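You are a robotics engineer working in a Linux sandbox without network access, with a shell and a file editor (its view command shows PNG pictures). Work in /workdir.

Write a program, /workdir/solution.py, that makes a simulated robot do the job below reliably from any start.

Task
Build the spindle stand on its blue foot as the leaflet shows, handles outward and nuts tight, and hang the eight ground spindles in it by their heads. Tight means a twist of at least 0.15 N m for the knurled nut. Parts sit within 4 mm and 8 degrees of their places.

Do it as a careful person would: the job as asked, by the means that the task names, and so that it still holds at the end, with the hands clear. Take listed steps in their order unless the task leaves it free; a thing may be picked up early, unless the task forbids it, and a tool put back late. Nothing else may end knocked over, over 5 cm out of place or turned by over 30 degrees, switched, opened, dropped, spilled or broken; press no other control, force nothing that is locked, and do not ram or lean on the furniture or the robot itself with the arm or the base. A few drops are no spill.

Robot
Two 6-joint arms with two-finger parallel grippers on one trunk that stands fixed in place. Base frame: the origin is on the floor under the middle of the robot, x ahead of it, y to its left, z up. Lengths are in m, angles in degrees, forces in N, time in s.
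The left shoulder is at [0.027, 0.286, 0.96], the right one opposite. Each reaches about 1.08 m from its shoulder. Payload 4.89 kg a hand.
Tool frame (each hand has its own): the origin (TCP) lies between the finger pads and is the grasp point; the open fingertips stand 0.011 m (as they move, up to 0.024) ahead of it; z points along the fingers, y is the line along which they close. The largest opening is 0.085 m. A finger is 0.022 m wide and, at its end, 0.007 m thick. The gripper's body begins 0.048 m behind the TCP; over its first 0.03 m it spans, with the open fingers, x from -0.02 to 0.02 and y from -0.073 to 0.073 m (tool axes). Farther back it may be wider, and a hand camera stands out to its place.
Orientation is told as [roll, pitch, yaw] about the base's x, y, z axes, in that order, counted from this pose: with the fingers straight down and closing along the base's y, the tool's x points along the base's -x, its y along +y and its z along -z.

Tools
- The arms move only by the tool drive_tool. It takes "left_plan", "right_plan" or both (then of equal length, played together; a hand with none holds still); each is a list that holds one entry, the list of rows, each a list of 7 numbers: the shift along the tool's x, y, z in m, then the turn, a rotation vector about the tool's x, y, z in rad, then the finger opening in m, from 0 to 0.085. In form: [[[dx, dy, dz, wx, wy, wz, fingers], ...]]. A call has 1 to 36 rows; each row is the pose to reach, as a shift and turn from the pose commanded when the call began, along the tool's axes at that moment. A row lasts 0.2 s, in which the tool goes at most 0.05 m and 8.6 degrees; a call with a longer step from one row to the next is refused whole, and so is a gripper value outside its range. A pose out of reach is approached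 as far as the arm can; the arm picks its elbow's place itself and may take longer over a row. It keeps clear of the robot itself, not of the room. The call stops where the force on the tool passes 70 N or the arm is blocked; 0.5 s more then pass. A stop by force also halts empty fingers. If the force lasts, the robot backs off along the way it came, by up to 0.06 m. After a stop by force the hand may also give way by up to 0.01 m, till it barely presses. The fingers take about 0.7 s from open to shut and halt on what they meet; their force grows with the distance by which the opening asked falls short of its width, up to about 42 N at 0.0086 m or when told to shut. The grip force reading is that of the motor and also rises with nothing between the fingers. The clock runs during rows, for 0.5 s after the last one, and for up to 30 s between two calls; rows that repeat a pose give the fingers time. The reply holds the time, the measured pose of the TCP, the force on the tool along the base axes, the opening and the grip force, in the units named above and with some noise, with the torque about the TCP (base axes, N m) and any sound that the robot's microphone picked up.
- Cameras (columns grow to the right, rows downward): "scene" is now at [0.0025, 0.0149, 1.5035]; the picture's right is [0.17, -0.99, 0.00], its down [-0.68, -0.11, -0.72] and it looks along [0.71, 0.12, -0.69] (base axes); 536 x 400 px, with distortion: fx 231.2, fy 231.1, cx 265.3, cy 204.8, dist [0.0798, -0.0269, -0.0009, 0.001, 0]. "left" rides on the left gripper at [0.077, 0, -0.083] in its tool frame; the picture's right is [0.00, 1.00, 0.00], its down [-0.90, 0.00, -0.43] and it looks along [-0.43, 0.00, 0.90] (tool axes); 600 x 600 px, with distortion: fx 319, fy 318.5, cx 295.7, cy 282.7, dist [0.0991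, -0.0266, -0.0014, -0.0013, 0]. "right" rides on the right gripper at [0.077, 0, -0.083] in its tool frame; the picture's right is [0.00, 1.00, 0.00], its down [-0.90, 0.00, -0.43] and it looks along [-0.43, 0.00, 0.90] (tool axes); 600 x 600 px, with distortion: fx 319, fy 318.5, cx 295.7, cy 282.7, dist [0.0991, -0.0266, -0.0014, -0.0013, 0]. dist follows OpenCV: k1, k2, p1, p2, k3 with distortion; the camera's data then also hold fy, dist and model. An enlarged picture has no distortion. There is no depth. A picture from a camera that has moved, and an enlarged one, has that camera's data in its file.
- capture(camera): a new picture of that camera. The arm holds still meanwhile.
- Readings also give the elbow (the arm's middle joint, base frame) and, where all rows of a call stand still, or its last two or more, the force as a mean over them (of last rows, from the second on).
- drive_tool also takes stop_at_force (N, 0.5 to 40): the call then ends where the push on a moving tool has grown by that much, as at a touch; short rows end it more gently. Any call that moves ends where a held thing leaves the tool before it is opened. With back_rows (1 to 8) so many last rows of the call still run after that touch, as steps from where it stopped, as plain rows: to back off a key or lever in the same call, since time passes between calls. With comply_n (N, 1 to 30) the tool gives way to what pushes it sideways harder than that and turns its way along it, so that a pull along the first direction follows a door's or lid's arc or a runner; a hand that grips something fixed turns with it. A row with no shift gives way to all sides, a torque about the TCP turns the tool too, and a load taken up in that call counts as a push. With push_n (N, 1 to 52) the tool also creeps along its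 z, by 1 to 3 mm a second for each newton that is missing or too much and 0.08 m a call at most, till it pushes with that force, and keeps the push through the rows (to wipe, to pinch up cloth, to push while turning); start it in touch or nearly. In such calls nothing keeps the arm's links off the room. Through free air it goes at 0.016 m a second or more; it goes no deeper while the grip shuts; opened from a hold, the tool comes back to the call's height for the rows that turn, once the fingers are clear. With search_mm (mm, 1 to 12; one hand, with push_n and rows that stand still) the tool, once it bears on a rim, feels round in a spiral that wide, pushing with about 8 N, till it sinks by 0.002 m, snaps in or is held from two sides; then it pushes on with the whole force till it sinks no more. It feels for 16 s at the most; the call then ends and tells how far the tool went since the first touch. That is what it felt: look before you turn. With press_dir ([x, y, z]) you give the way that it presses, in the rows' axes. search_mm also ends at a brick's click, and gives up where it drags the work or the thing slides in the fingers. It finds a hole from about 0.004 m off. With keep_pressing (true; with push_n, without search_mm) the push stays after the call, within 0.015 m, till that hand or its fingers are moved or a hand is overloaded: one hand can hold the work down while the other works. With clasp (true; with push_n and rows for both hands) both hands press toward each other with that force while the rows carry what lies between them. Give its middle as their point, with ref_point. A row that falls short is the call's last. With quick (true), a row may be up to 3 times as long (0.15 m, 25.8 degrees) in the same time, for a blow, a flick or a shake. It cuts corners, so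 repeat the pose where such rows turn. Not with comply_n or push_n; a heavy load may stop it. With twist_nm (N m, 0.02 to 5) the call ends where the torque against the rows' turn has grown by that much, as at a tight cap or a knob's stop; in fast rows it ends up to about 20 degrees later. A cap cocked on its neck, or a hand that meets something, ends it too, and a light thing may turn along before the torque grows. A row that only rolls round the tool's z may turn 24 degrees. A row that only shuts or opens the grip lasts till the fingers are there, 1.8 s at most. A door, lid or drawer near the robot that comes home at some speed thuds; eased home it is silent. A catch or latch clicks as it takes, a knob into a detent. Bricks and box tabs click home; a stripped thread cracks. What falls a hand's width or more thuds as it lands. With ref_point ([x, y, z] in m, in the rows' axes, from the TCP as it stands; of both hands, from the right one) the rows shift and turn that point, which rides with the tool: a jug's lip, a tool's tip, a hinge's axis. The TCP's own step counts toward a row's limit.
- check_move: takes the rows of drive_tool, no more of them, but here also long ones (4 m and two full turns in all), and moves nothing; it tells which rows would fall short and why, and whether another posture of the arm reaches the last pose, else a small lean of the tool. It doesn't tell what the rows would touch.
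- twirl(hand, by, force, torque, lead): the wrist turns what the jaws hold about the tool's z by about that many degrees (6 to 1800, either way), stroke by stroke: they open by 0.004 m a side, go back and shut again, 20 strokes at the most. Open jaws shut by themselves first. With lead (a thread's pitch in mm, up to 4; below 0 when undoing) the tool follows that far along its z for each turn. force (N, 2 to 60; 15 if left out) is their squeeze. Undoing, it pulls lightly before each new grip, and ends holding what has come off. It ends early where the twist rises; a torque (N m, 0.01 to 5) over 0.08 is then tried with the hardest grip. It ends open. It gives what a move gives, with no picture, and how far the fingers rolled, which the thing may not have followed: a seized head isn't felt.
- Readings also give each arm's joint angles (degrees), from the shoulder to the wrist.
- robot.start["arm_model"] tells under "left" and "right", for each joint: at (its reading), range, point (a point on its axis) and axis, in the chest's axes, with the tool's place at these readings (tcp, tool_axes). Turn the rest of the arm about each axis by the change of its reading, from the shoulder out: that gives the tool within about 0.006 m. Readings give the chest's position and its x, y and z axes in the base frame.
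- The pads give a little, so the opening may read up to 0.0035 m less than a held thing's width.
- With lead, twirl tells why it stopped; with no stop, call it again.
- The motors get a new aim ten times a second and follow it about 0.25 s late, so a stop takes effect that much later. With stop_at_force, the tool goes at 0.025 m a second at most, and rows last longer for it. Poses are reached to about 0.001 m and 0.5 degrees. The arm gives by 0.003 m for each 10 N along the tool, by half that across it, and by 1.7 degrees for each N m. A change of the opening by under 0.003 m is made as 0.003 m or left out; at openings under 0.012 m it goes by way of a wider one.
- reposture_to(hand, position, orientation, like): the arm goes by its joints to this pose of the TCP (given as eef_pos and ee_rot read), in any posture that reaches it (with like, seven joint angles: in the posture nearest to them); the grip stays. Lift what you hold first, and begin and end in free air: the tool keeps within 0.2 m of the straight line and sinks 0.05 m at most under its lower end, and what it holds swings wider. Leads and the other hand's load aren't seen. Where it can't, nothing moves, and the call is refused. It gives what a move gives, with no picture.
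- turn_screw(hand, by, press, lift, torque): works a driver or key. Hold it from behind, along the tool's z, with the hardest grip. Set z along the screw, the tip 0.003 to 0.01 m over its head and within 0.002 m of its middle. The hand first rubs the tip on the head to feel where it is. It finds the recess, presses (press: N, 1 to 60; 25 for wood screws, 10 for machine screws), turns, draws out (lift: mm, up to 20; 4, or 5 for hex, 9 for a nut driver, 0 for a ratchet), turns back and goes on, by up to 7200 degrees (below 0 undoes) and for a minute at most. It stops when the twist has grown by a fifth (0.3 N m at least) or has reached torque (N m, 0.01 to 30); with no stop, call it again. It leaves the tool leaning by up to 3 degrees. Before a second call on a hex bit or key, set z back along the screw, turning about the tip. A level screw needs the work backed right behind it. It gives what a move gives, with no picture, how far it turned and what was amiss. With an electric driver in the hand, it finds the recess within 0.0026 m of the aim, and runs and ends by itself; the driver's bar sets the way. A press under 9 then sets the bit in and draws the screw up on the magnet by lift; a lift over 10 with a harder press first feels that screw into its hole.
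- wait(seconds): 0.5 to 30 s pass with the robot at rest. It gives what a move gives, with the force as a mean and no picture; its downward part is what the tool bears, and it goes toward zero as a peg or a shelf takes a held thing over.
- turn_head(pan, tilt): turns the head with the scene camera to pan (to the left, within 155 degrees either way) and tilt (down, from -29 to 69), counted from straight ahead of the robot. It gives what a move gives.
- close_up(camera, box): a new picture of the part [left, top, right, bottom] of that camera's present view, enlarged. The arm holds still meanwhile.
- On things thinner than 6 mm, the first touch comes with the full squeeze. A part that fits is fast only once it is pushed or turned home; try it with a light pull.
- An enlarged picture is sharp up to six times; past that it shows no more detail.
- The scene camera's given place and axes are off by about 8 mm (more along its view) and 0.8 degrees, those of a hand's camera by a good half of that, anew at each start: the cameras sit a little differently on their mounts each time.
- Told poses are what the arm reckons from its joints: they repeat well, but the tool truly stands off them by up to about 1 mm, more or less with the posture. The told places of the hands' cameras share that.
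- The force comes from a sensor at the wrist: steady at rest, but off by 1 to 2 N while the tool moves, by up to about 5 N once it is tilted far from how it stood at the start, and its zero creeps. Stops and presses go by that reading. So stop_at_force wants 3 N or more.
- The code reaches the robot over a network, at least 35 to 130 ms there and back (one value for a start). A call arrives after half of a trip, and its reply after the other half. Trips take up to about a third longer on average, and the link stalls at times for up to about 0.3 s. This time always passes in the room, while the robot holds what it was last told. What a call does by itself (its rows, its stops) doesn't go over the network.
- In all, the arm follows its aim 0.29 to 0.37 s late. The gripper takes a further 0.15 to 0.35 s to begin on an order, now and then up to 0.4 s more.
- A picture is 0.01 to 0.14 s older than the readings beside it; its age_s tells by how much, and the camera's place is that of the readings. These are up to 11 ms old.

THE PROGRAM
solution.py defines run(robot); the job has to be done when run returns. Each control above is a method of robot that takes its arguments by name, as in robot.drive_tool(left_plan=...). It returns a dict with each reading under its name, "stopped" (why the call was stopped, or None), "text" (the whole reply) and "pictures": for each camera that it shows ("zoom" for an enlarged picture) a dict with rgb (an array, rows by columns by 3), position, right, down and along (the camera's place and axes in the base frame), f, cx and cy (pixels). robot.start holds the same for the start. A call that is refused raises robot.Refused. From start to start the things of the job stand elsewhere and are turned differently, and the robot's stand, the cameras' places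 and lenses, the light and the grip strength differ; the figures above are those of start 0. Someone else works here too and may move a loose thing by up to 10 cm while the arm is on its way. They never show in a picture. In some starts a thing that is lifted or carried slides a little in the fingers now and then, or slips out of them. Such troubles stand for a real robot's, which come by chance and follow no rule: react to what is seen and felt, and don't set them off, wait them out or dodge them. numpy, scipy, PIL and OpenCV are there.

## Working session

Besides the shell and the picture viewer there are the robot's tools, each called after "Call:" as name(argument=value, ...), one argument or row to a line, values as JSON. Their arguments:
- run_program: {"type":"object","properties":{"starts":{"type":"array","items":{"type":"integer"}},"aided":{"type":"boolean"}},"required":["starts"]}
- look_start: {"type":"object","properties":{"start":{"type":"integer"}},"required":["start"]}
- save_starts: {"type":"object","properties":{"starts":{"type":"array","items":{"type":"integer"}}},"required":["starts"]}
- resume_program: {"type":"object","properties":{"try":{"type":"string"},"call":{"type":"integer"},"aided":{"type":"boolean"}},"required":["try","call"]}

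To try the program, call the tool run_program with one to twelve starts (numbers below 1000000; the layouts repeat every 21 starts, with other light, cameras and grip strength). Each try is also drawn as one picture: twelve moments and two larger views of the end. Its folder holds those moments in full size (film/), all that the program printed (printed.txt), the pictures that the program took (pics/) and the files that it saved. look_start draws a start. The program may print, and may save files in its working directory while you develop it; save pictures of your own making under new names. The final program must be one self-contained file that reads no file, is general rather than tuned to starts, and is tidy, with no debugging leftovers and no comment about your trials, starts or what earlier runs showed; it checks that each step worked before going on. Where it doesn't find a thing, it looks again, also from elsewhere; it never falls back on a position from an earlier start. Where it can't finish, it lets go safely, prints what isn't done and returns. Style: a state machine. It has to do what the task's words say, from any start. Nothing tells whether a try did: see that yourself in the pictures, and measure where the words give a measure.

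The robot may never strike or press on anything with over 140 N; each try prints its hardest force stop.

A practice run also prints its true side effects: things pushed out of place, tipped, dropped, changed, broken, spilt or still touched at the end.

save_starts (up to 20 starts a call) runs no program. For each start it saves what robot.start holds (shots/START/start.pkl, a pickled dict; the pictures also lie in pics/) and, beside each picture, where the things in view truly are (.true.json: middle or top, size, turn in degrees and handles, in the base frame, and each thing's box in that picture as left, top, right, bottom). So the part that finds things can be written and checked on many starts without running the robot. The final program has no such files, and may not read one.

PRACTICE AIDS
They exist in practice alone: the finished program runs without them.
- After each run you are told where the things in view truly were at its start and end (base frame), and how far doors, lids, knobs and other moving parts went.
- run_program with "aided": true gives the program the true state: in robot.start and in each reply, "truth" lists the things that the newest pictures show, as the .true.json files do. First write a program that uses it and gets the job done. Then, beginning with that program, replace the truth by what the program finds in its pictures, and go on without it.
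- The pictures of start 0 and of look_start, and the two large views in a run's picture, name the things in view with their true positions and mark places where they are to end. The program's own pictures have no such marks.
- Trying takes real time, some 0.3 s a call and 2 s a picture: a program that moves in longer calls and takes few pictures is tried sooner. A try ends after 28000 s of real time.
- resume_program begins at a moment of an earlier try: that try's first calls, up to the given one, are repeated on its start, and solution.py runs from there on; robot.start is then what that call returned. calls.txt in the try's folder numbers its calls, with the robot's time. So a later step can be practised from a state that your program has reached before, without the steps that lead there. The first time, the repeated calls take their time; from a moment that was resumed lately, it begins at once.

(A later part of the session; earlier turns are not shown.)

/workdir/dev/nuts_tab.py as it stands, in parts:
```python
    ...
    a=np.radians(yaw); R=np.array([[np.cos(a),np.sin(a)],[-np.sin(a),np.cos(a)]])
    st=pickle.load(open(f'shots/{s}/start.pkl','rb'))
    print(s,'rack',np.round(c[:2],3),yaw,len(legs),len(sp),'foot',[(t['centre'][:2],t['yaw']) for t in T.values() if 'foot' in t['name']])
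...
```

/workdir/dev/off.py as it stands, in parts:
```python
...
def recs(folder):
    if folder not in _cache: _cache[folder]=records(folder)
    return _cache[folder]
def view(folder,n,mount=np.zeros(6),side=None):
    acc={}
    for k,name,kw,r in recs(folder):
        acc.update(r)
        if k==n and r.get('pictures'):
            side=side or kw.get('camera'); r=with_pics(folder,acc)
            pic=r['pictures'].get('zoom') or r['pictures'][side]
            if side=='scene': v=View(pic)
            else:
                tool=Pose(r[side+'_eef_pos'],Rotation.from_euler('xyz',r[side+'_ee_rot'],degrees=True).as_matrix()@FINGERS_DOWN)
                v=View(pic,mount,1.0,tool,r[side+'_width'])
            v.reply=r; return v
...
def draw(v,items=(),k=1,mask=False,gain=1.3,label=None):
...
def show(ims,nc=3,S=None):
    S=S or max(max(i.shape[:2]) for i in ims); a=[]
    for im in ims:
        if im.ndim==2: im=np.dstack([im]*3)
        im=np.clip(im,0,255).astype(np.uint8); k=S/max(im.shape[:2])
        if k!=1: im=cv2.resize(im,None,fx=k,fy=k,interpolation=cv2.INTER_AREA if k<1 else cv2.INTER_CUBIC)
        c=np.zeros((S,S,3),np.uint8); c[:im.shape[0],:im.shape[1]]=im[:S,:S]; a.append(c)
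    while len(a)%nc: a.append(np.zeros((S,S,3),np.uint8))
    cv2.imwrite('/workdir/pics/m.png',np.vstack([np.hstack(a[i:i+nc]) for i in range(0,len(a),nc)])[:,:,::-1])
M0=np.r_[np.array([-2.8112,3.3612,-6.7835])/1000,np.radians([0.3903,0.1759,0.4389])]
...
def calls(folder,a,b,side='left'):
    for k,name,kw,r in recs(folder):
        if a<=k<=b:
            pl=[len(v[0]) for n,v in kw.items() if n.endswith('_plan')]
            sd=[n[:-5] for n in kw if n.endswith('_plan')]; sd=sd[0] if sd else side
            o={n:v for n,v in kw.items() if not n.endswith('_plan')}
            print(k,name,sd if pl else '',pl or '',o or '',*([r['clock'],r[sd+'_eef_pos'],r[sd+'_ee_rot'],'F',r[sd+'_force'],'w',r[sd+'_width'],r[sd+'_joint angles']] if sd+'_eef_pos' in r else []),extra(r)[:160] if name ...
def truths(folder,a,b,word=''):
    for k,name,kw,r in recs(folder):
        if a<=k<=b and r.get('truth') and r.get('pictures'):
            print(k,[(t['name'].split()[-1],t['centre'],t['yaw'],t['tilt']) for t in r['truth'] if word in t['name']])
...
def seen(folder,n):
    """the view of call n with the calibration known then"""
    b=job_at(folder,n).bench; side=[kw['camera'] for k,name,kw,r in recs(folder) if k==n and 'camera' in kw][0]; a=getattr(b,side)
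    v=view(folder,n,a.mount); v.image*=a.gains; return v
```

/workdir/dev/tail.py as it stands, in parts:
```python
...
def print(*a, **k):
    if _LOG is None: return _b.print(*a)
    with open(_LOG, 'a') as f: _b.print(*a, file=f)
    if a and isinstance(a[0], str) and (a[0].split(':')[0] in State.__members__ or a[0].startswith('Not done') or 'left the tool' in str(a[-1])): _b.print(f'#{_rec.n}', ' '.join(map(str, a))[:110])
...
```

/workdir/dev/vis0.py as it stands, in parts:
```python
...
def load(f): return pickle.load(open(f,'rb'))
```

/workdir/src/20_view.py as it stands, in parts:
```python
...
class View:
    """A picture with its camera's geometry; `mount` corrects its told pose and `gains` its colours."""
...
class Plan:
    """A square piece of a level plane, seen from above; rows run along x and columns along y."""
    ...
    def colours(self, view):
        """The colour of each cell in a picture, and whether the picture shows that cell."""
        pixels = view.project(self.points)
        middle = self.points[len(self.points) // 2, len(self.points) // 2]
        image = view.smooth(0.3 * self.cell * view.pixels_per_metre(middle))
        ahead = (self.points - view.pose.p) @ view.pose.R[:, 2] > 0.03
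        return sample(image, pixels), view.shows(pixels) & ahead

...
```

View /workdir/runs/024_start40/film.png

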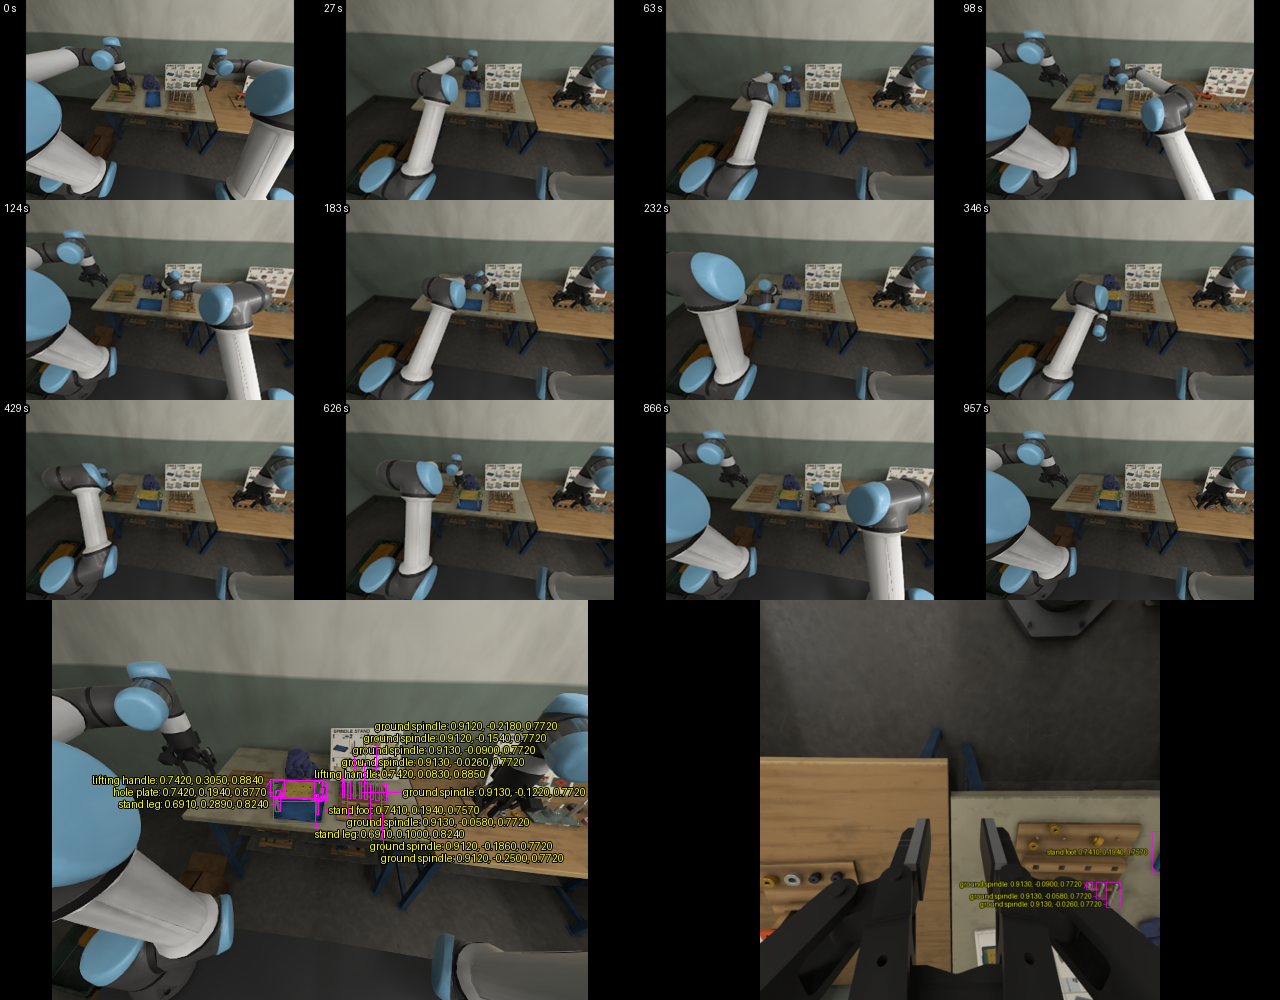

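```bash
cd /workdir; ls shots | tr '\n' ' '; cat > /tmp/a.py <<'E'
exec(open('dev/off.py').read())
ims=[]
for s in range(20):
    st=pickle.load(open(f'shots/{s}/start.pkl','rb'))
    v=View(st['pictures']['scene'])
    plan=Plan(np.array([0.8,0.0,0.74]),0.9,0.006)
    c,seen_=plan.colours(v); c=np.clip(c*1.3,0,255).astype(np.uint8)[50:250][::-1,::-1].copy()
    for x in (0.4,0.5,0.6):
        r=int(round(249-(x-0.8+0.9)/0.006)); c[r,::6]=(255,0,0)
    for y in (-0.4,0,0.4):
        r=int(round(300-(y+0.9)/0.006)); c[::6,r]=(0,255,255)
    cv2.putText(c,str(s),(4,16),0,0.5,(255,255,255),1); ims.append(c)
cv2.imwrite('pics/m.png',np.vstack([np.hstack(ims[i:i+5]) for i in range(0,20,5)])[:,:,::-1])
E
python3 /tmp/a.py | cut -c1-330
```

```text
0 1 10 11 12 13 14 15 16 17 18 19 2 3 4 5 6 7 8 9 
```

View /workdir/pics/m.png

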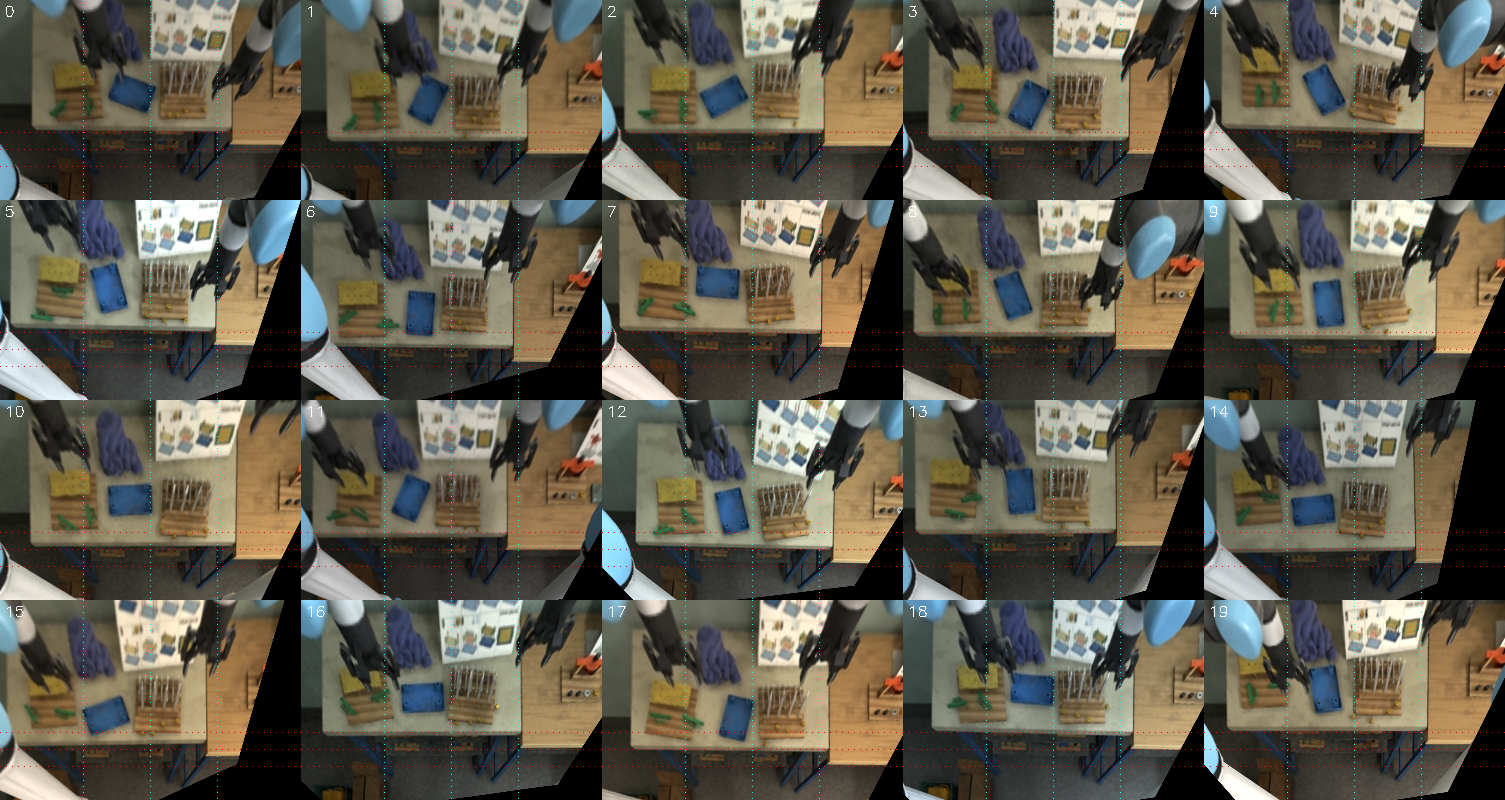

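```bash
cd /workdir; for s in 38:277:300 33:406:440 36:478:500 31:705:712 34:268:385; do IFS=: read a b c <<< $s; echo "--- $a"; awk -v b=$b -v c=$c '{if (match($0,/#[0-9]+/)) n=substr($0,RSTART+1,RLENGTH-1)+0} n>=b&&n<=c' runs/024_start$a/log.txt | grep -v -E "nut guess|hangs|nut on stud .* 0\.[0-4]" | sed -E 's/array//g; s/ +/ /g' | cut -c1-190; done; grep -h " nuts " runs/024_start38/log.txt | head -1;  grep -h " nuts " runs/024_start33/log.txt | head -5
```

```text
--- 38
== #277 RECOVER t=445 real=545 cpu=24
#284 stand by yellow 0.932 [0.6768 0.1243 0.8784] -90.2238 0.7569
#288 review [0, 1, 2, 3] True [-1, 1] [] [] []
== #288 FIND_NUT t=459 real=560 cpu=25
#293 rack by block [-0.0963 0.4105 0. ] -0.0003 0.6979
#293 nuts [([ 0.6533, -0.3167, 0.7564]), ([ 0.6293, -0.1567, 0.7564]), ([ 0.6133, -0.2207, 0.7564]), ([ 0.5313, -0.0827, 0.7564])]
--- 33
== #406 RECOVER t=1154 real=1708 cpu=33
 [407 drive_tool] heard: thud, thud, thud, thud
#409 stand by yellow 0.8737 [0.6564 0.1354 0.8795] -90.6354 0.7153
#413 nut on stud [ 0.5084 -0.3883 3.9153] 0.9605
#413 review [0, 1, 2, 3] True [-1, 1] [0, 1, 2] [0, 1, 2] []
== #413 FIND_NUT t=1161 real=1717 cpu=34
#418 rack by block [ 0.0327 -0.399 0. ] -0.0136 0.75
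#418 nuts []
#421 rack by block [1.07 0.631 0. ] -0.014 0.7812
#421 nuts [([0.4282, 0.097 , 0.7575]), ([0.3822, 0.091 , 0.7575]), ([0.4082, 0.091 , 0.7575]), ([0.3622, 0.091 , 0.7575]), ([0.3742, 0.109 , 0.7575]), ([0.3942, 0.109 , 0.7575]), ([0.4442, 0
FIND_NUT: the nut could not be made out
== #438 RECOVER t=1201 real=1756 cpu=35
--- 36
#478 twirled 900.0 None [ 1.2522 1.0777 18.9214]
#479 twirled 495.0 None [ 0.7522 0.5777 17.3214]
#480 twirled 940.0 None [ 0.9522 0.2777 14.2214]
#481 twirled 900.0 None [ 0.8522 0.5777 13.4214]
#482 twirled 495.0 None [ 1.2522 1.0777 13.3214]
#483 twirled 950.0 None [ 0.7522 0.4777 13.4214]
#484 twirled 633.0 None [ 1.3522 -0.7223 13.3214]
TIGHTEN_NUT: the nut is not tight
== #486 RECOVER t=1928 real=3281 cpu=31
#490 stand by yellow 0.8317 [0.7198 0.2693 0.8789] -83.1912 0.8472
#494 review [0, 1, 2, 3] True [-1, 1] [0, 1, 2, 3] [0, 1, 2] []
== #494 TIGHTEN_NUT t=1938 real=3292 cpu=32
#497 stand by plate [0.2062 0.0572 0. ] -0.0725 0.9714
--- 31
#705 both [ 2.6 1.1 -0.5] [-0.3 1.4 0.4]
== #707 HANG_SPINDLE t=1776 real=2671 cpu=35
#710 hole [-1.1239 -0.1431 0. ] 0.3333
HANG_SPINDLE: the stand is no longer where it was
== #710 RECOVER t=1781 real=2678 cpu=35
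--- 34
#269 set down [ 0.4392 -0.5363 -1.2301] [ 2.7 2. -0.3]
== #271 FIND_NUT t=475 real=592 cpu=23
#280 nut [0.6889 0.0311 0.7608] [ 1. -0.0074 0.0059] 89.6637 0.8385
== #280 TURN_NUT t=491 real=607 cpu=24
#280 plan 1.56 pick [-0.5 0.0037 -0.866 ] 0.022 [-4. -0. 20.01] place lean -40 [ 0.3208 -0.557 -0.766 ] [-0.046 0.06 0.0133] 19.6637 21
#283 nut close [3.0395 0.7318 0.0741] 0.3404
TURN_NUT: the nut is no longer where it was
== #283 RECOVER t=499 real=616 cpu=26
#289 stand by yellow 0.9373 [0.7398 0.252 0.8787] -90.0119 0.6875
#293 review [0, 1, 2, 3] True [-1, 1] [] [] []
== #293 FIND_NUT t=519 real=633 cpu=27
#298 rack by block [-0.1611 -0.1758 0. ] 0.0142 0.6875
#298 nuts [([ 0.7255, -0.1419, 0.7567]), ([ 0.6475, -0.2099, 0.7567]), ([0.6875, 0.0321, 0.7567]), ([ 0.6335, -0.0659, 0.7567])]
#307 nut [0.689 0.031 0.7605] [ 1. -0.0059 0.0044] 89.7451 0.8287
== #307 TURN_NUT t=539 real=651 cpu=28
#307 plan 1.59 pick [-0.5 0.003 -0.866] 0.022 [-4. 0. 20.01] place lean -40 [ 0.3209 -0.557 -0.766 ] [-0.046 0.06 0.0133] 19.7451 19
#310 nut close [0.1886 0.5167 0.0047] 0.9574
#314 met [-1.5716 0.2193 -4.0212] [-1.6 0.5 1.7]
#316 met [-1.0716 -0.0807 -3.7212] [-1.2 0.3 1.1]
#318 met [-1.7716 -0.1807 -3.8212] [-1.5 -0.1 1.5]
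TURN_NUT: the fingers met something
== #320 RECOVER t=560 real=680 cpu=30
#326 stand by yellow 0.9338 [0.7396 0.2518 0.8787] -90.0008 0.7569
#330 review [0, 1, 2, 3] True [-1, 1] [] [] []
== #330 FIND_NUT t=579 real=698 cpu=31
#335 rack by block [-0.1636 0.5461 0. ] -0.0084 0.7396
#335 nuts [([ 0.7253, -0.1421, 0.7567]), ([0.6853, 0.0319, 0.7567]), ([ 0.6473, -0.2101, 0.7567]), ([ 0.6333, -0.0661, 0.7567])]
#344 nut [0.6855 0.0311 0.7609] [ 1. -0.0039 0.0062] 89.6455 0.8132
== #344 TURN_NUT t=599 real=716 cpu=32
#344 plan 1.12 pick [-0.5 0.002 -0.866] 0.022 [-0. 0. 20.01] place lean 55 [ 0.8192 -0.0009 -0.5736] [-0.046 0.06 0.0121] 4.6455 9
#349 nut close [ 0.0813 -0.0166 -0.1418] 0.9079
#350 met [-2.083 -0.2713 -5.7533] [-1.3 0.5 1.4]
#352 met [-2.083 -0.0713 -5.7533] [-1.4 0.3 0.3]
#354 met [-1.883 -0.0713 -5.7533] [-1.8 -0.1 1.7]
TURN_NUT: the fingers met something
== #356 RECOVER t=620 real=746 cpu=34
#364 stand by yellow 0.9384 [0.7398 0.252 0.8787] -90.002 0.7569
#368 review [0, 1, 2, 3] True [-1, 1] [] [] []
== #368 FIND_NUT t=642 real=765 cpu=35
#373 rack by block [ 0.1998 -0.0414 0. ] 0.0104 0.6875
#373 nuts [([ 0.7252, -0.1415, 0.7567]), ([ 0.6472, -0.2095, 0.7567]), ([0.6832, 0.0325, 0.7567]), ([ 0.6332, -0.0655, 0.7567])]
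#382 nut [0.6836 0.0312 0.7608] [ 0.9997 -0.0188 0.0139] 89.2029 0.8174
== #382 TURN_NUT t=662 real=784 cpu=36
TURN_NUT: the nut would not stand upright
== #382 RECOVER t=662 real=784 cpu=36
#260 nuts [array([ 0.6292, -0.1571,  0.7564]), array([ 0.6532, -0.3151,  0.7564]), array([ 0.6132, -0.2191,  0.7564]), array([ 0.5412, -0.0891,  0.7564])]
#252 nuts [array([ 0.635 , -0.2506,  0.7575]), array([ 0.645 , -0.3226,  0.7575]), array([ 0.601 , -0.0626,  0.7575]), array([ 0.575 , -0.1866,  0.7575])]
#290 nuts [array([ 0.6344, -0.2517,  0.7575]), array([ 0.6444, -0.3217,  0.7575]), array([ 0.5744, -0.1857,  0.7575])]
#324 nuts [array([ 0.6342, -0.2513,  0.7575]), array([ 0.6462, -0.3233,  0.7575])]
#359 nuts [array([ 0.6462, -0.3215,  0.7575])]
#418 nuts []
```

```bash
cd /workdir; awk -v b=462 -v c=510 '{if (match($0,/#[0-9]+/)) n=substr($0,RSTART+1,RLENGTH-1)+0} n>=b&&n<=c' runs/024_start36/log.txt | grep -E "twirl|stud|in hand|close" | cut -c1-150 | grep -v " 0\.[0-4][0-9]*$"; awk -v b=383 -v c=520 '{if (match($0,/#[0-9]+/)) n=substr($0,RSTART+1,RLENGTH-1)+0} n>=b&&n<=c' runs/024_start34/log.txt | grep -E " plan | met |nut \[|set down" | cut -c1-180; cat > /tmp/a.py <<'E'
exec(open('dev/off.py').read())
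calls('024_start34',345,357,'right')
f='024_start34'
ims=[draw(seen(f,k),label=k) for k in (283,310,349)]
f='024_start36'
ims+=[draw(seen(f,k),label=k) for k,name,kw,r in recs(f) if name=='close_up' and 470<k<500 and kw['box'][2]-kw['box'][0]<130]
ims+=[draw(seen('024_start31',710),label=710)]
show(ims,4,420)
E
python3 /tmp/a.py | cut -c1-230
```

```text
#463 nut close [-1.8668 -1.1193  0.    ] 0.9342
#471 nut in hand [-0.5514 -0.5381  0.0008] 0.9048
#476 on stud [ 0.2706 -1.0606  4.9997] [0.4 0.1 2. ]
#477 twirled 1040.0 None [ 0.7522 -0.0223 20.9214]
#478 twirled 900.0 None [ 1.2522  1.0777 18.9214]
#479 twirled 495.0 None [ 0.7522  0.5777 17.3214]
#480 twirled 940.0 None [ 0.9522  0.2777 14.2214]
#481 twirled 900.0 None [ 0.8522  0.5777 13.4214]
#482 twirled 495.0 None [ 1.2522  1.0777 13.3214]
#483 twirled 950.0 None [ 0.7522  0.4777 13.4214]
#484 twirled 633.0 None [ 1.3522 -0.7223 13.3214]
#485 nut on stud [ 0.0713 -0.0375  0.0815] 0.9605
#492 nut on stud [-0.1102 -0.1319  0.1238] 0.9211
#492 nut on stud [ 0.2575 -0.1743  0.1784] 0.9474
#494 nut on stud [-0.3912 -0.1701  0.4121] 0.9067
#494 nut on stud [ 0.1438 -0.4245  2.7155] 0.9474
#498 nut on stud [-0.1008 -0.4081  0.4823] 0.9605
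#505 twirled 860.0 None [ 1.6367  0.6113 19.1214]
#506 twirled 419.0 it turns too hard, or the strokes slip, at about 0.26 N m [ 1.4367  0.0113 18.7214]
#507 nut on stud [ 0.1429 -0.0184  0.2092] 0.9605
#406 nut [0.6832 0.0311 0.7613] [ 0.9999 -0.0148 -0.001 ] 90.055 0.8016
#406 plan 1.2 pick [-0.4999  0.0074 -0.866 ] 0.022 [-0.    0.   20.01] place lean 55 [ 0.8192 -0.0005 -0.5736] [-0.046   0.06    0.0121] 5.055 17
#412 met [-2.3968 -0.0205 -5.4598] [-2.  -0.1  0.5]
#414 met [-2.7968 -0.1205 -5.3598] [-1.6  0.   1. ]
#422 set down [ 0.5428 -0.7584  0.5041] [3.6 2.3 0.8]
#433 nut [ 0.722  -0.0192  0.7597] [-0.0479 -0.0172  0.9987] 2.9166 0.7709
#471 nut [ 0.6324 -0.0641  0.745 ] [ 0.0301  0.0272 -0.9992] 177.6728 0.7927
#471 plan 4.43 pick [-0.1214 -0.1242 -0.9848] 0.022 [ 0.   -0.   22.51] place lean 70 [ 0.9397 -0.0031 -0.342 ] [-0.078   0.06    0.0126] 97.6758 4
#483 set down [-0.8124  0.2744  1.129 ] [ 2.5  2.9 -0.1]
#494 nut [ 0.6873 -0.0058  0.7609] [ 0.9998 -0.0218  0.0007] 89.9612 0.8427
#494 plan 2.26 pick [-0.3419  0.0074 -0.9397] 0.022 [ 4.    0.   20.01] place lean 45 [ 0.5016  0.4984 -0.7071] [-0.046   0.06    0.0136] 24.9612 49
#500 met [-1.203  -0.7984 -2.8867] [-0.6  0.4  1.8]
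#502 met [-1.603   0.2016 -2.9867] [-1.  -0.1  1.6]
#504 met [-1.603   0.2016 -2.9867] [-0.7 -0.2  0.2]
TURN_NUT: the fingers met something
345 check_move right [28]  every row is in reach
346 drive_tool right [28]  607.3 [0.6935, 0.0198, 0.975] [12.1, -13.1, 147.1] F [-1.2, 0.1, 0.5] w 0.0299 [23.5, 53.5, 0.0, 33.2, 69.4, 86.0, -125.6] 
347 check_move right [13]  every row is in reach
348 drive_tool right [13]  610.6 [0.7109, 0.031, 0.8037] [0.0, -29.8, 179.8] F [-1.0, 0.0, 0.7] w 0.0299 [21.7, 72.0, 0.0, 22.5, 66.5, 79.4, -160.8] 
349 close_up   {'camera': 'right', 'box': [247, 260, 347, 360]} 
350 drive_tool right [3] {'stop_at_force': 6} 612.8 [0.6977, 0.0313, 0.7838] [0.1, -29.8, 179.8] F [-1.3, 0.5, 1.4] w 0.0302 [22.0, 69.4, 0.0, 30.8, 72.2, 79.2, -160.5] stopped in row 3 (right hand): the force on the tool changed 
351 drive_tool right [2]  613.8 [0.7, 0.0314, 0.7867] [0.0, -29.8, 179.8] F [-2.2, 0.1, 0.5] w 0.0302 [22.0, 69.8, 0.0, 29.6, 71.4, 79.2, -160.6] 
352 drive_tool right [2] {'stop_at_force': 6} 615.1 [0.6977, 0.0311, 0.7838] [0.1, -29.8, 179.8] F [-1.4, 0.3, 0.3] w 0.0302 [22.0, 69.3, 0.0, 30.9, 72.2, 79.2, -160.5] stopped in row 2 (right hand): the force on the tool changed 
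353 drive_tool right [2]  616.1 [0.6996, 0.0314, 0.7866] [0.0, -29.8, 179.8] F [-1.4, 0.1, 0.4] w 0.0302 [22.0, 69.7, 0.0, 29.7, 71.4, 79.2, -160.6] 
354 drive_tool right [2] {'stop_at_force': 6} 617.4 [0.6975, 0.0311, 0.7838] [0.1, -29.8, 179.8] F [-1.8, -0.1, 1.7] w 0.0302 [22.0, 69.3, 0.0, 30.9, 72.2, 79.2, -160.5] stopped in row 2 (right hand): the force on the tool changed
355 drive_tool right [2]  618.5 [0.6998, 0.0313, 0.7868] [0.0, -29.8, 179.8] F [-1.4, 0.1, 0.8] w 0.0302 [22.0, 69.7, 0.0, 29.7, 71.4, 79.2, -160.6] 
356 drive_tool right [3]  619.7 [0.7142, 0.0303, 0.813] [0.0, -29.8, 179.8] F [-1.7, 0.5, -0.1] w 0.0302 [21.6, 72.7, 0.0, 19.7, 64.4, 79.4, -160.9] 
357 drive_tool right [10] {'stop_at_force': 20} 628.4 [0.6705, 0.0, 0.9998] [0.0, -29.8, 179.8] F [-0.7, 0.0, 0.3] w 0.0302 [20.7, 57.3, 0.0, 22.7, 51.9, 79.8, -161.7] 
```

View /workdir/pics/m.png

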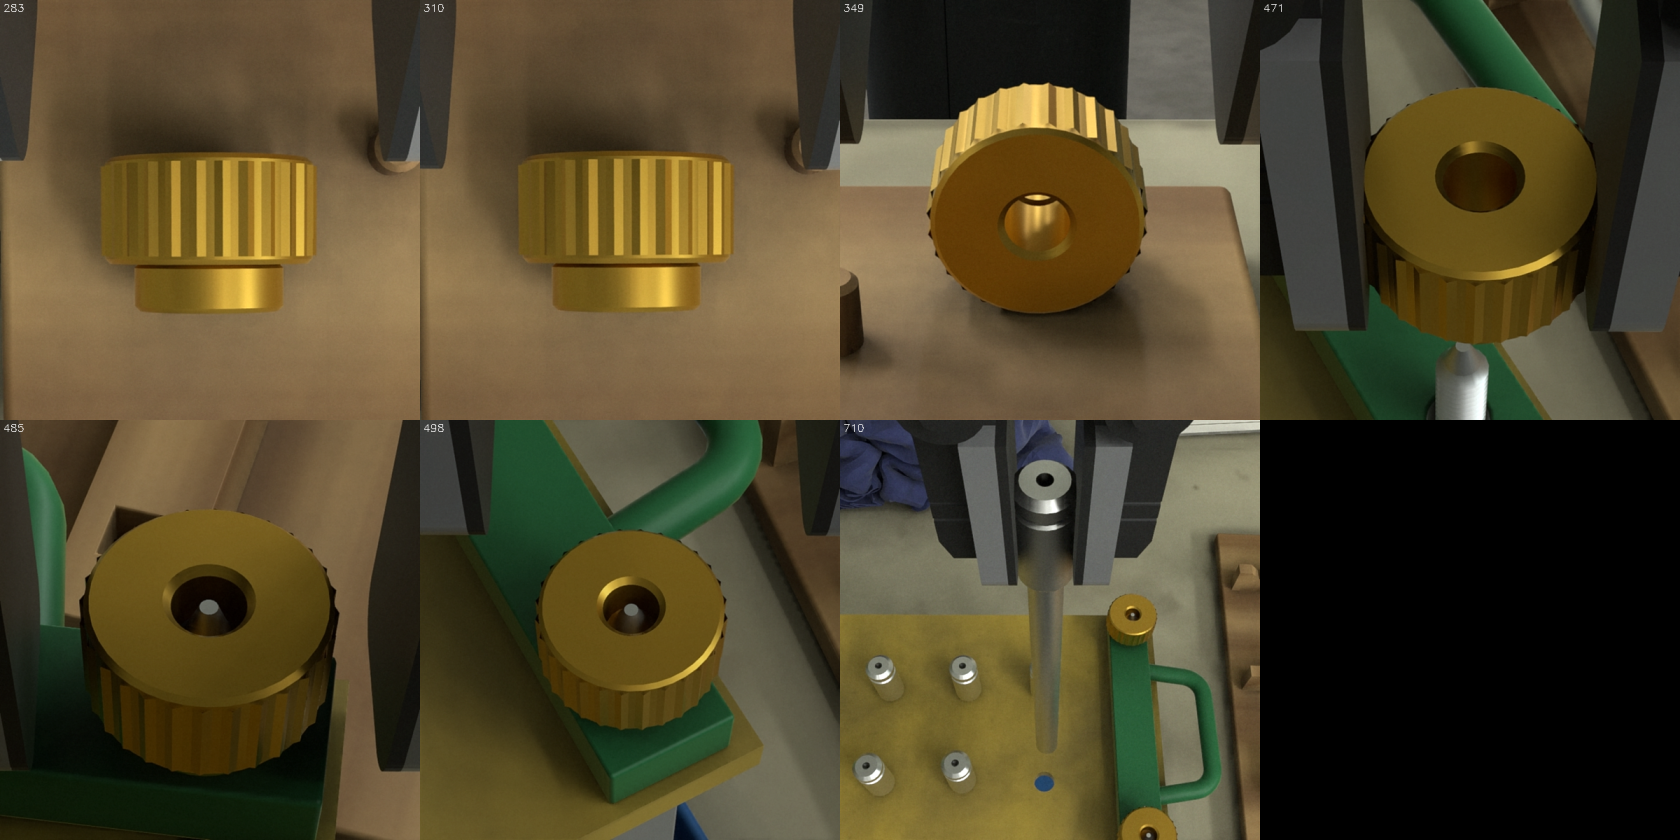

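```bash
cd /workdir; for d in runs/024*; do echo -n "${d#runs/024_start}: "; grep twirled $d/log.txt | sed -E 's/#[0-9]+ twirled //; s/the twist at the wrist rose to the torque asked for/OK/; s/\[.* (-?[0-9]+\.[0-9])[0-9]* *\]/z\1/; s/\.0 / /; s/None //' | tr '\n' ','; echo; done; cat > /tmp/a.py <<'E'
exec(open('dev/off.py').read())
for k,name,kw,r in recs('024_start36'):
    if name=='twirl' and k>470: print(k,{a:b for a,b in r.items() if not a.startswith(('left','right','chest','head','text','truth','pictures'))}, r['left_wrist_torque'], r['left_gripper_force'], r['left_width'])
for f in ('024_start%d'%s for s in (28,30,31,33,34,35,36,37,38,39,40)):
    print(f, max(r['left_gripper_force'] for k,name,kw,r in recs(f) if 'left_gripper_force' in r), max(r['right_gripper_force'] for k,name,kw,r in recs(f) if 'left_gripper_force' in r))
E
python3 /tmp/a.py | cut -c1-330
```

```text
28: 
30: 1040 z20.8,900 z19.1,229 OK z19.4,1040 z20.8,900 z19.4,248 OK z18.5,1040 z22.3,900 z19.1,248 OK z19.0,1040 z20.2,900 z18.6,228 OK z18.9,
31: 1040 z21.3,900 z19.9,227 OK z20.2,1040 z20.8,900 z19.0,226 OK z18.3,1040 z25.6,900 z24.0,361 OK z23.7,1040 z20.6,900 z18.7,227 OK z18.4,
32: 
33: 1040 z19.9,900 z17.8,228 OK z18.1,1040 z20.6,900 z18.7,227 OK z18.1,1040 z21.7,900 z19.8,227 OK z19.4,
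34: 1040 z19.8,900 z18.5,229 OK z18.0,1040 z21.0,900 z18.0,229 OK z17.6,1040 z20.6,900 z18.9,203 OK z18.4,1040 z21.3,900 z19.9,229 OK z19.4,
35: 1040 z20.3,900 z17.9,645 it turns too hard, or the strokes slip, at about 0.28 N m z17.9,1040 z21.8,900 z19.8,371 it turns too hard, or the strokes slip, at about 0.29 N m z19.2,1040 z21.8,900 z19.6,607 OK z18.4,1040 z20.7,900 z17.2,369 it turns too hard, or the strokes slip, at about 0.27 N m z15.1,
36: 1040 z20.6,900 z18.4,625 it turns too hard, or the strokes slip, at about 0.27 N m z17.2,1040 z21.7,900 z19.4,469 z18.2,790 z17.9,214 it turns too hard, or the strokes slip, at about 0.26 N m z17.6,1040 z21.4,900 z20.0,542 it turns too hard, or the strokes slip, at about 0.25 N m z19.4,1040 z20.9,900 z18.9,495 z17.3,940 z14.2,900 z13.4,495 z13.3,950 z13.4,633 z13.3,860 z19.1,419 it turns too hard, or the strokes slip, at about 0.26 N m z18.7,
37: 
38: 1040 z20.3,900 z18.9,448 OK z18.2,1040 z20.9,900 z18.5,252 OK z18.7,1040 z20.4,900 z19.4,646 z18.6,213 OK z18.5,1040 z21.6,900 z19.6,283 OK z17.6,
39: 
40: 1040 z19.5,900 z16.6,227 OK z17.2,
477 {'stopped': None, 'clock': 1458.7, 'fingers rolled': 1040.0, 'strokes': 7} [-0.09, -0.03, -0.01] 0.0 0.0336
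478 {'stopped': None, 'clock': 1519.7, 'fingers rolled': 900.0, 'strokes': 6} [-0.02, -0.13, -0.02] 0.1 0.0336
479 {'stopped': None, 'clock': 1581.9, 'fingers rolled': 495.0, 'strokes': 7} [-0.05, -0.1, -0.02] 0.0 0.0332
480 {'stopped': None, 'clock': 1652.0, 'fingers rolled': 940.0, 'strokes': 6} [-0.1, -0.07, -0.04] 0.1 0.0336
481 {'stopped': None, 'clock': 1722.7, 'fingers rolled': 900.0, 'strokes': 6} [-0.09, 0.0, -0.02] 0.1 0.0328
482 {'stopped': None, 'clock': 1784.0, 'fingers rolled': 495.0, 'strokes': 6} [-0.11, -0.04, -0.02] 0.0 0.0332
483 {'stopped': None, 'clock': 1852.5, 'fingers rolled': 950.0, 'strokes': 6} [-0.06, -0.12, -0.02] 0.1 0.0328
484 {'stopped': None, 'clock': 1926.7, 'fingers rolled': 633.0, 'strokes': 8} [0.02, -0.01, -0.01] 0.1 0.0328
505 {'stopped': None, 'clock': 2008.0, 'fingers rolled': 860.0, 'strokes': 6} [0.08, -0.13, 0.0] 0.1 0.0332
506 {'stopped': 'it turns too hard, or the strokes slip, at about 0.26 N m', 'clock': 2068.1, 'fingers rolled': 419.0, 'strokes': 7} [-0.15, -0.09, -0.02] 0.2 0.0332
024_start28 24.7 0.2
024_start30 31.4 31.6
024_start31 37.7 37.2
024_start33 39.5 39.4
024_start34 45.0 44.5
024_start35 23.6 23.4
024_start36 22.8 22.4
024_start37 28.6 0.2
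024_start38 32.5 32.5
024_start39 35.5 0.2
024_start40 45.7 45.0
```

```bash
cd /workdir; for d in runs/024_start{30,31,34,35,36,38}; do echo -n "${d#runs/}: "; awk '/FETCH_SPINDLE/{p=1} p&&/ hole /{printf "h%.2f ", $NF} p&&/ down /{printf "%s ", substr($3,1,1)} p&&/ felt /{printf "FELT "} p&&/offered/{printf "| o%.2f ", $NF} p&&/spindle in hand/{gsub(/[\[\]]/," "); printf "s%.2f tip(%.1f,%.1f)%.2f ", $8,$10,$11,$13}' $d/log.txt; echo; done; grep -h -E "spindle close" runs/024*/log.txt | awk '{printf "%.2f ", $NF}'; echo;  grep -h -E "nut close" runs/024*/log.txt | awk '{printf "%.2f ", $NF}'; echo; grep -h -E "nut \[" runs/024*/log.txt | awk '{printf "%.2f ", $NF}'; echo;  grep -h -E "handle (close|in hand|seated)" runs/024*/log.txt | awk '{printf "%s%.2f ", substr($3,1,1),$NF}'; echo; grep -h -E "plate (close|seated)" runs/024*/log.txt | awk '{printf "%s%.2f ", substr($3,1,1),$NF}'; echo; grep -h -E "plate in hand" runs/024*/log.txt | awk '{printf "%.2f/%.1f ", $(NF-1),$NF*1000}'; echo; grep -h -E "seated \[" runs/024*/log.txt | grep -v -E "plate|handle" | awk '{printf "%.2f ", $NF}'; echo;  grep -h -E " leg \[" runs/024*/log.txt | awk '{printf "%.2f ", $NF}'
```

```text
024_start30: | o0.93 h0.96 s1.00 tip(1.4,-1.4)1.00 F | o0.93 h0.92 s1.00 tip(1.0,0.4)1.00 F | o0.95 h0.96 s1.00 tip(0.9,-0.3)1.00 F | o0.95 h0.88 s1.00 tip(0.9,0.7)1.00 F | o0.93 h0.96 s0.97 tip(0.6,0.1)1.00 F | o0.90 h1.00 s1.00 tip(1.3,0.1)1.00 F | o0.93 h0.96 s1.00 tip(1.0,-0.0)1.00 F | o0.90 h0.88 s0.97 tip(0.8,-0.5)1.00 F 
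024_start31: | o0.97 h1.00 s0.97 tip(0.6,-1.5)1.00 F | o0.93 h0.92 s1.00 tip(0.3,-1.2)1.00 F | o0.95 h0.96 s0.97 tip(0.7,-1.5)1.00 F | o0.97 h0.92 s1.00 tip(-0.2,-1.3)1.00 F | o0.97 h0.92 s1.00 tip(0.1,-1.2)1.00 F | o0.95 h0.92 s0.97 tip(0.0,-1.0)1.00 F | o0.95 h0.92 s1.00 tip(1.2,-0.7)1.00 F | o0.97 h0.33 h0.92 s0.97 tip(1.1,-1.0)1.00 F 
024_start34: | o0.97 h0.92 s1.00 tip(0.4,0.2)1.00 F | o0.95 h1.00 s1.00 tip(0.4,-0.3)1.00 F | o0.97 h0.96 s1.00 tip(0.6,-0.0)1.00 F | o0.97 h0.96 s1.00 tip(0.8,-0.3)1.00 F | o0.97 h0.96 s0.97 tip(0.5,-0.1)1.00 F | o0.97 h0.96 s1.00 tip(-0.3,-0.5)1.00 F | o1.00 h0.92 s1.00 tip(-0.0,-0.1)1.00 F | o0.95 h0.92 s1.00 tip(0.2,0.3)1.00 F 
024_start35: | o0.80 h1.00 s1.00 tip(2.1,0.3)1.00 F | o0.85 h0.96 s1.00 tip(0.7,0.4)1.00 F | o0.78 h1.00 s1.00 tip(1.1,0.2)1.00 F | o0.85 h1.00 s0.97 tip(1.0,0.6)1.00 F | o0.90 h1.00 s1.00 tip(0.6,0.4)1.00 F | o0.90 h1.00 s1.00 tip(-0.2,0.4)1.00 F | o0.93 h1.00 s1.00 tip(0.5,0.6)1.00 F | o0.88 h1.00 s1.00 tip(1.7,0.4)1.00 F 
024_start36: | o0.93 h1.00 s0.97 tip(1.1,0.6)1.00 F | o0.95 h1.00 s1.00 tip(1.3,1.3)1.00 F | o0.95 h0.96 s1.00 tip(0.8,0.7)1.00 F | o0.95 h1.00 s1.00 tip(1.2,0.1)1.00 F | o0.95 h1.00 s0.94 tip(1.3,0.4)1.00 F | o0.95 h1.00 s1.00 tip(0.8,0.6)1.00 F | o0.95 h1.00 s1.00 tip(0.5,-0.2)1.00 F 
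024_start38: | o0.97 h0.92 s1.00 tip(1.4,0.6)1.00 F | o0.97 h0.96 s1.00 tip(0.9,-0.8)1.00 F | o0.97 h1.00 s1.00 tip(0.3,-1.2)1.00 F | o0.97 h0.96 s1.00 tip(-0.3,-0.8)0.97 F | o0.97 h0.96 s1.00 tip(0.8,-1.1)1.00 T FELT | o0.95 h0.92 s1.00 tip(-0.6,-1.6)0.97 F | o0.97 h0.96 s1.00 tip(0.8,-0.5)1.00 F | o0.95 h0.96 s1.00 tip(0.7,-1.0)1.00 F 
0.78 0.70 0.81 0.76 0.83 0.87 0.85 0.74 0.70 0.72 0.80 0.67 0.78 0.87 0.78 0.69 0.76 0.78 0.89 0.74 0.85 0.78 0.81 0.72 0.74 0.83 0.78 0.76 0.85 0.74 0.81 0.67 0.76 0.74 0.67 0.70 0.74 0.65 0.83 0.72 0.09 0.07 0.11 0.04 0.02 0.07 0.76 0.76 0.78 0.74 0.80 0.70 0.76 0.70 
0.91 0.93 0.93 0.99 0.79 0.96 0.99 1.00 0.93 0.97 0.97 0.95 0.96 0.95 0.95 0.96 0.95 0.93 1.00 0.34 0.96 0.91 0.92 0.95 1.00 0.96 0.95 0.99 0.93 0.96 0.96 0.88 0.93 0.93 0.91 0.89 0.92 0.89 0.93 0.97 0.93 0.96 0.97 0.92 0.97 0.96 0.92 0.96 0.98 0.92 
0.81 0.80 0.76 0.84 0.86 0.82 0.78 0.81 0.86 0.78 0.77 0.79 0.74 0.82 0.73 0.77 0.80 0.78 0.80 0.84 0.83 0.81 0.82 0.80 0.77 0.79 0.84 0.84 0.81 0.74 0.78 0.81 0.81 0.88 0.77 0.79 0.78 0.80 0.75 0.76 0.76 0.73 0.81 0.78 0.83 0.77 0.78 0.79 0.79 0.76 0.78 0.76 0.74 0.76 0.82 0.84 0.81 0.84 0.84 0.85 0.85 
c0.15 c0.73 i0.82 s0.84 c0.85 i0.73 s0.69 c0.81 i0.87 s0.79 c0.87 i0.84 s0.74 c0.92 i0.84 s0.78 c0.70 i0.88 s0.73 c0.97 i0.90 s0.86 c0.97 i0.93 s0.78 c0.86 i0.83 s0.80 c0.92 i0.73 s0.70 c0.91 i0.86 s0.69 c0.92 i0.90 s0.69 c0.97 i0.86 s0.76 c0.90 i0.88 s0.77 c0.94 i0.93 s0.82 c0.92 i0.79 s0.72 c0.82 i0.89 i0.69 i0.79 i0.81 s0.75 c0.95 i0.87 s0.78 
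c0.85 s0.84 c0.94 s0.72 c0.95 s0.77 c0.96 s0.74 c0.87 s0.72 c0.92 s0.57 c0.87 s0.52 c0.86 s0.82 c0.93 s0.69 
0.96/1.4 0.97/1.1 0.96/0.8 0.88/3.2 0.90/0.5 0.89/0.9 0.89/2.9 0.87/0.8 0.85/2.5 0.85/1.5 0.85/0.8 0.81/1.6 0.80/0.9 0.84/10.7 0.89/0.3 0.92/6.7 0.86/0.6 0.86/5.2 0.90/1.0 0.89/1.0 0.89/0.8 
0.83 0.85 0.48 0.85 0.83 0.74 0.85 0.78 0.93 0.89 0.89 0.91 0.78 0.93 0.76 0.85 0.89 0.81 0.85 0.81 0.87 0.87 0.94 0.93 0.91 0.93 0.96 0.80 0.78 0.81 0.85 0.91 0.93 0.94 0.85 0.89 0.80 0.74 0.89 0.87 0.93 0.89 
0.91 0.87 0.83 0.83 0.85 0.88 0.78 0.78 0.89 0.80 0.81 0.83 0.85 0.73 0.90 0.89 0.91 0.83 0.81 0.73 0.87 0.88 0.74 0.85 0.93 0.85 0.85 0.88 0.85 0.73 0.78 0.74 0.76 0.89 0.80 0.80 0.87 0.81 0.69 0.80 0.81 0.81 
```

```bash
cd /workdir; cat > /tmp/a.py <<'E'
exec(open('dev/off.py').read())
f='024_start36'
ks=[k for k,name,kw,r in recs(f) if name=='capture' and kw['camera']=='right' and 739<k<800]
print(ks); truths(f,ks[0],ks[0],'spindle')
f2='022_start4'
k2=[k for k,name,kw,r in recs(f2) if name=='capture']
n=[k for k,name,kw,r in recs(f2) if 'left the tool' in r['text']][0]; print(n); calls(f2,n-3,n); k2=[k for k in k2 if k>n][:2]; truths(f2,k2[0],k2[0],'leg')
show([draw(seen(f,k),label=k) for k in (ks[0],ks[-2],ks[-1])]+[draw(seen(f2,k),label=k) for k in k2[:1]],2,700)
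E
python3 /tmp/a.py | cut -c1-430
```

```text
[753, 756, 789, 792, 795]
753 [('spindle', [0.737, 0.326, 0.836], 17.0, 0), ('spindle', [0.74, 0.29, 0.836], 64.0, 0), ('spindle', [0.745, 0.255, 0.836], 2.0, 0), ('spindle', [0.75, 0.219, 0.836], 4.0, 0), ('spindle', [0.693, 0.321, 0.836], -1.0, 0), ('spindle', [0.697, 0.286, 0.836], 2.0, 0), ('spindle', [0.819, -0.091, 0.768], 32.0, 100), ('spindle', [0.839, -0.158, 0.772], -92.0, 90)]
196
193 drive_tool left [11]  331.1 [0.6878, 0.2854, 0.8822] [0.0, -41.5, -0.5] F [1.8, 0.1, 26.1] w 0.012 [-0.1, 27.6, 0.0, 122.4, 191.5, 89.5, -0.5] 
194 drive_tool left [6] {'stop_at_force': 20} 336.7 [0.6904, 0.2857, 0.9901] [-0.2, -40.1, -0.5] F [-0.7, -0.6, -1.3] w 0.012 [-0.2, 14.3, 0.0, 117.4, 171.8, 89.4, -0.5] 
195 check_move left [9]  every row is in reach
196 drive_tool left [9]  338.4 [0.759, 0.4559, 1.0083] [-0.3, -39.8, -0.6] F [-0.3, -0.6, -0.5] w 0.0 [-18.3, 18.3, 0.0, 107.9, 164.4, 77.8, -14.7] heard: thud | stopped in row 5 (left hand): the held thing left the tool; the commanded pose is now the measured oneTraceback (most recent call last):
  File "/tmp/a.py", line 7, in <module>
    n=[k for k,name,kw,r in recs(f2) if 'left the tool' in r['text']][0]; print(n); calls(f2,n-3,n); k2=[k for k in k2 if k>n][:2]; truths(f2,k2[0],k2[0],'leg')
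                                                                                                                                              ~~^^^
IndexError: list index out of range
```

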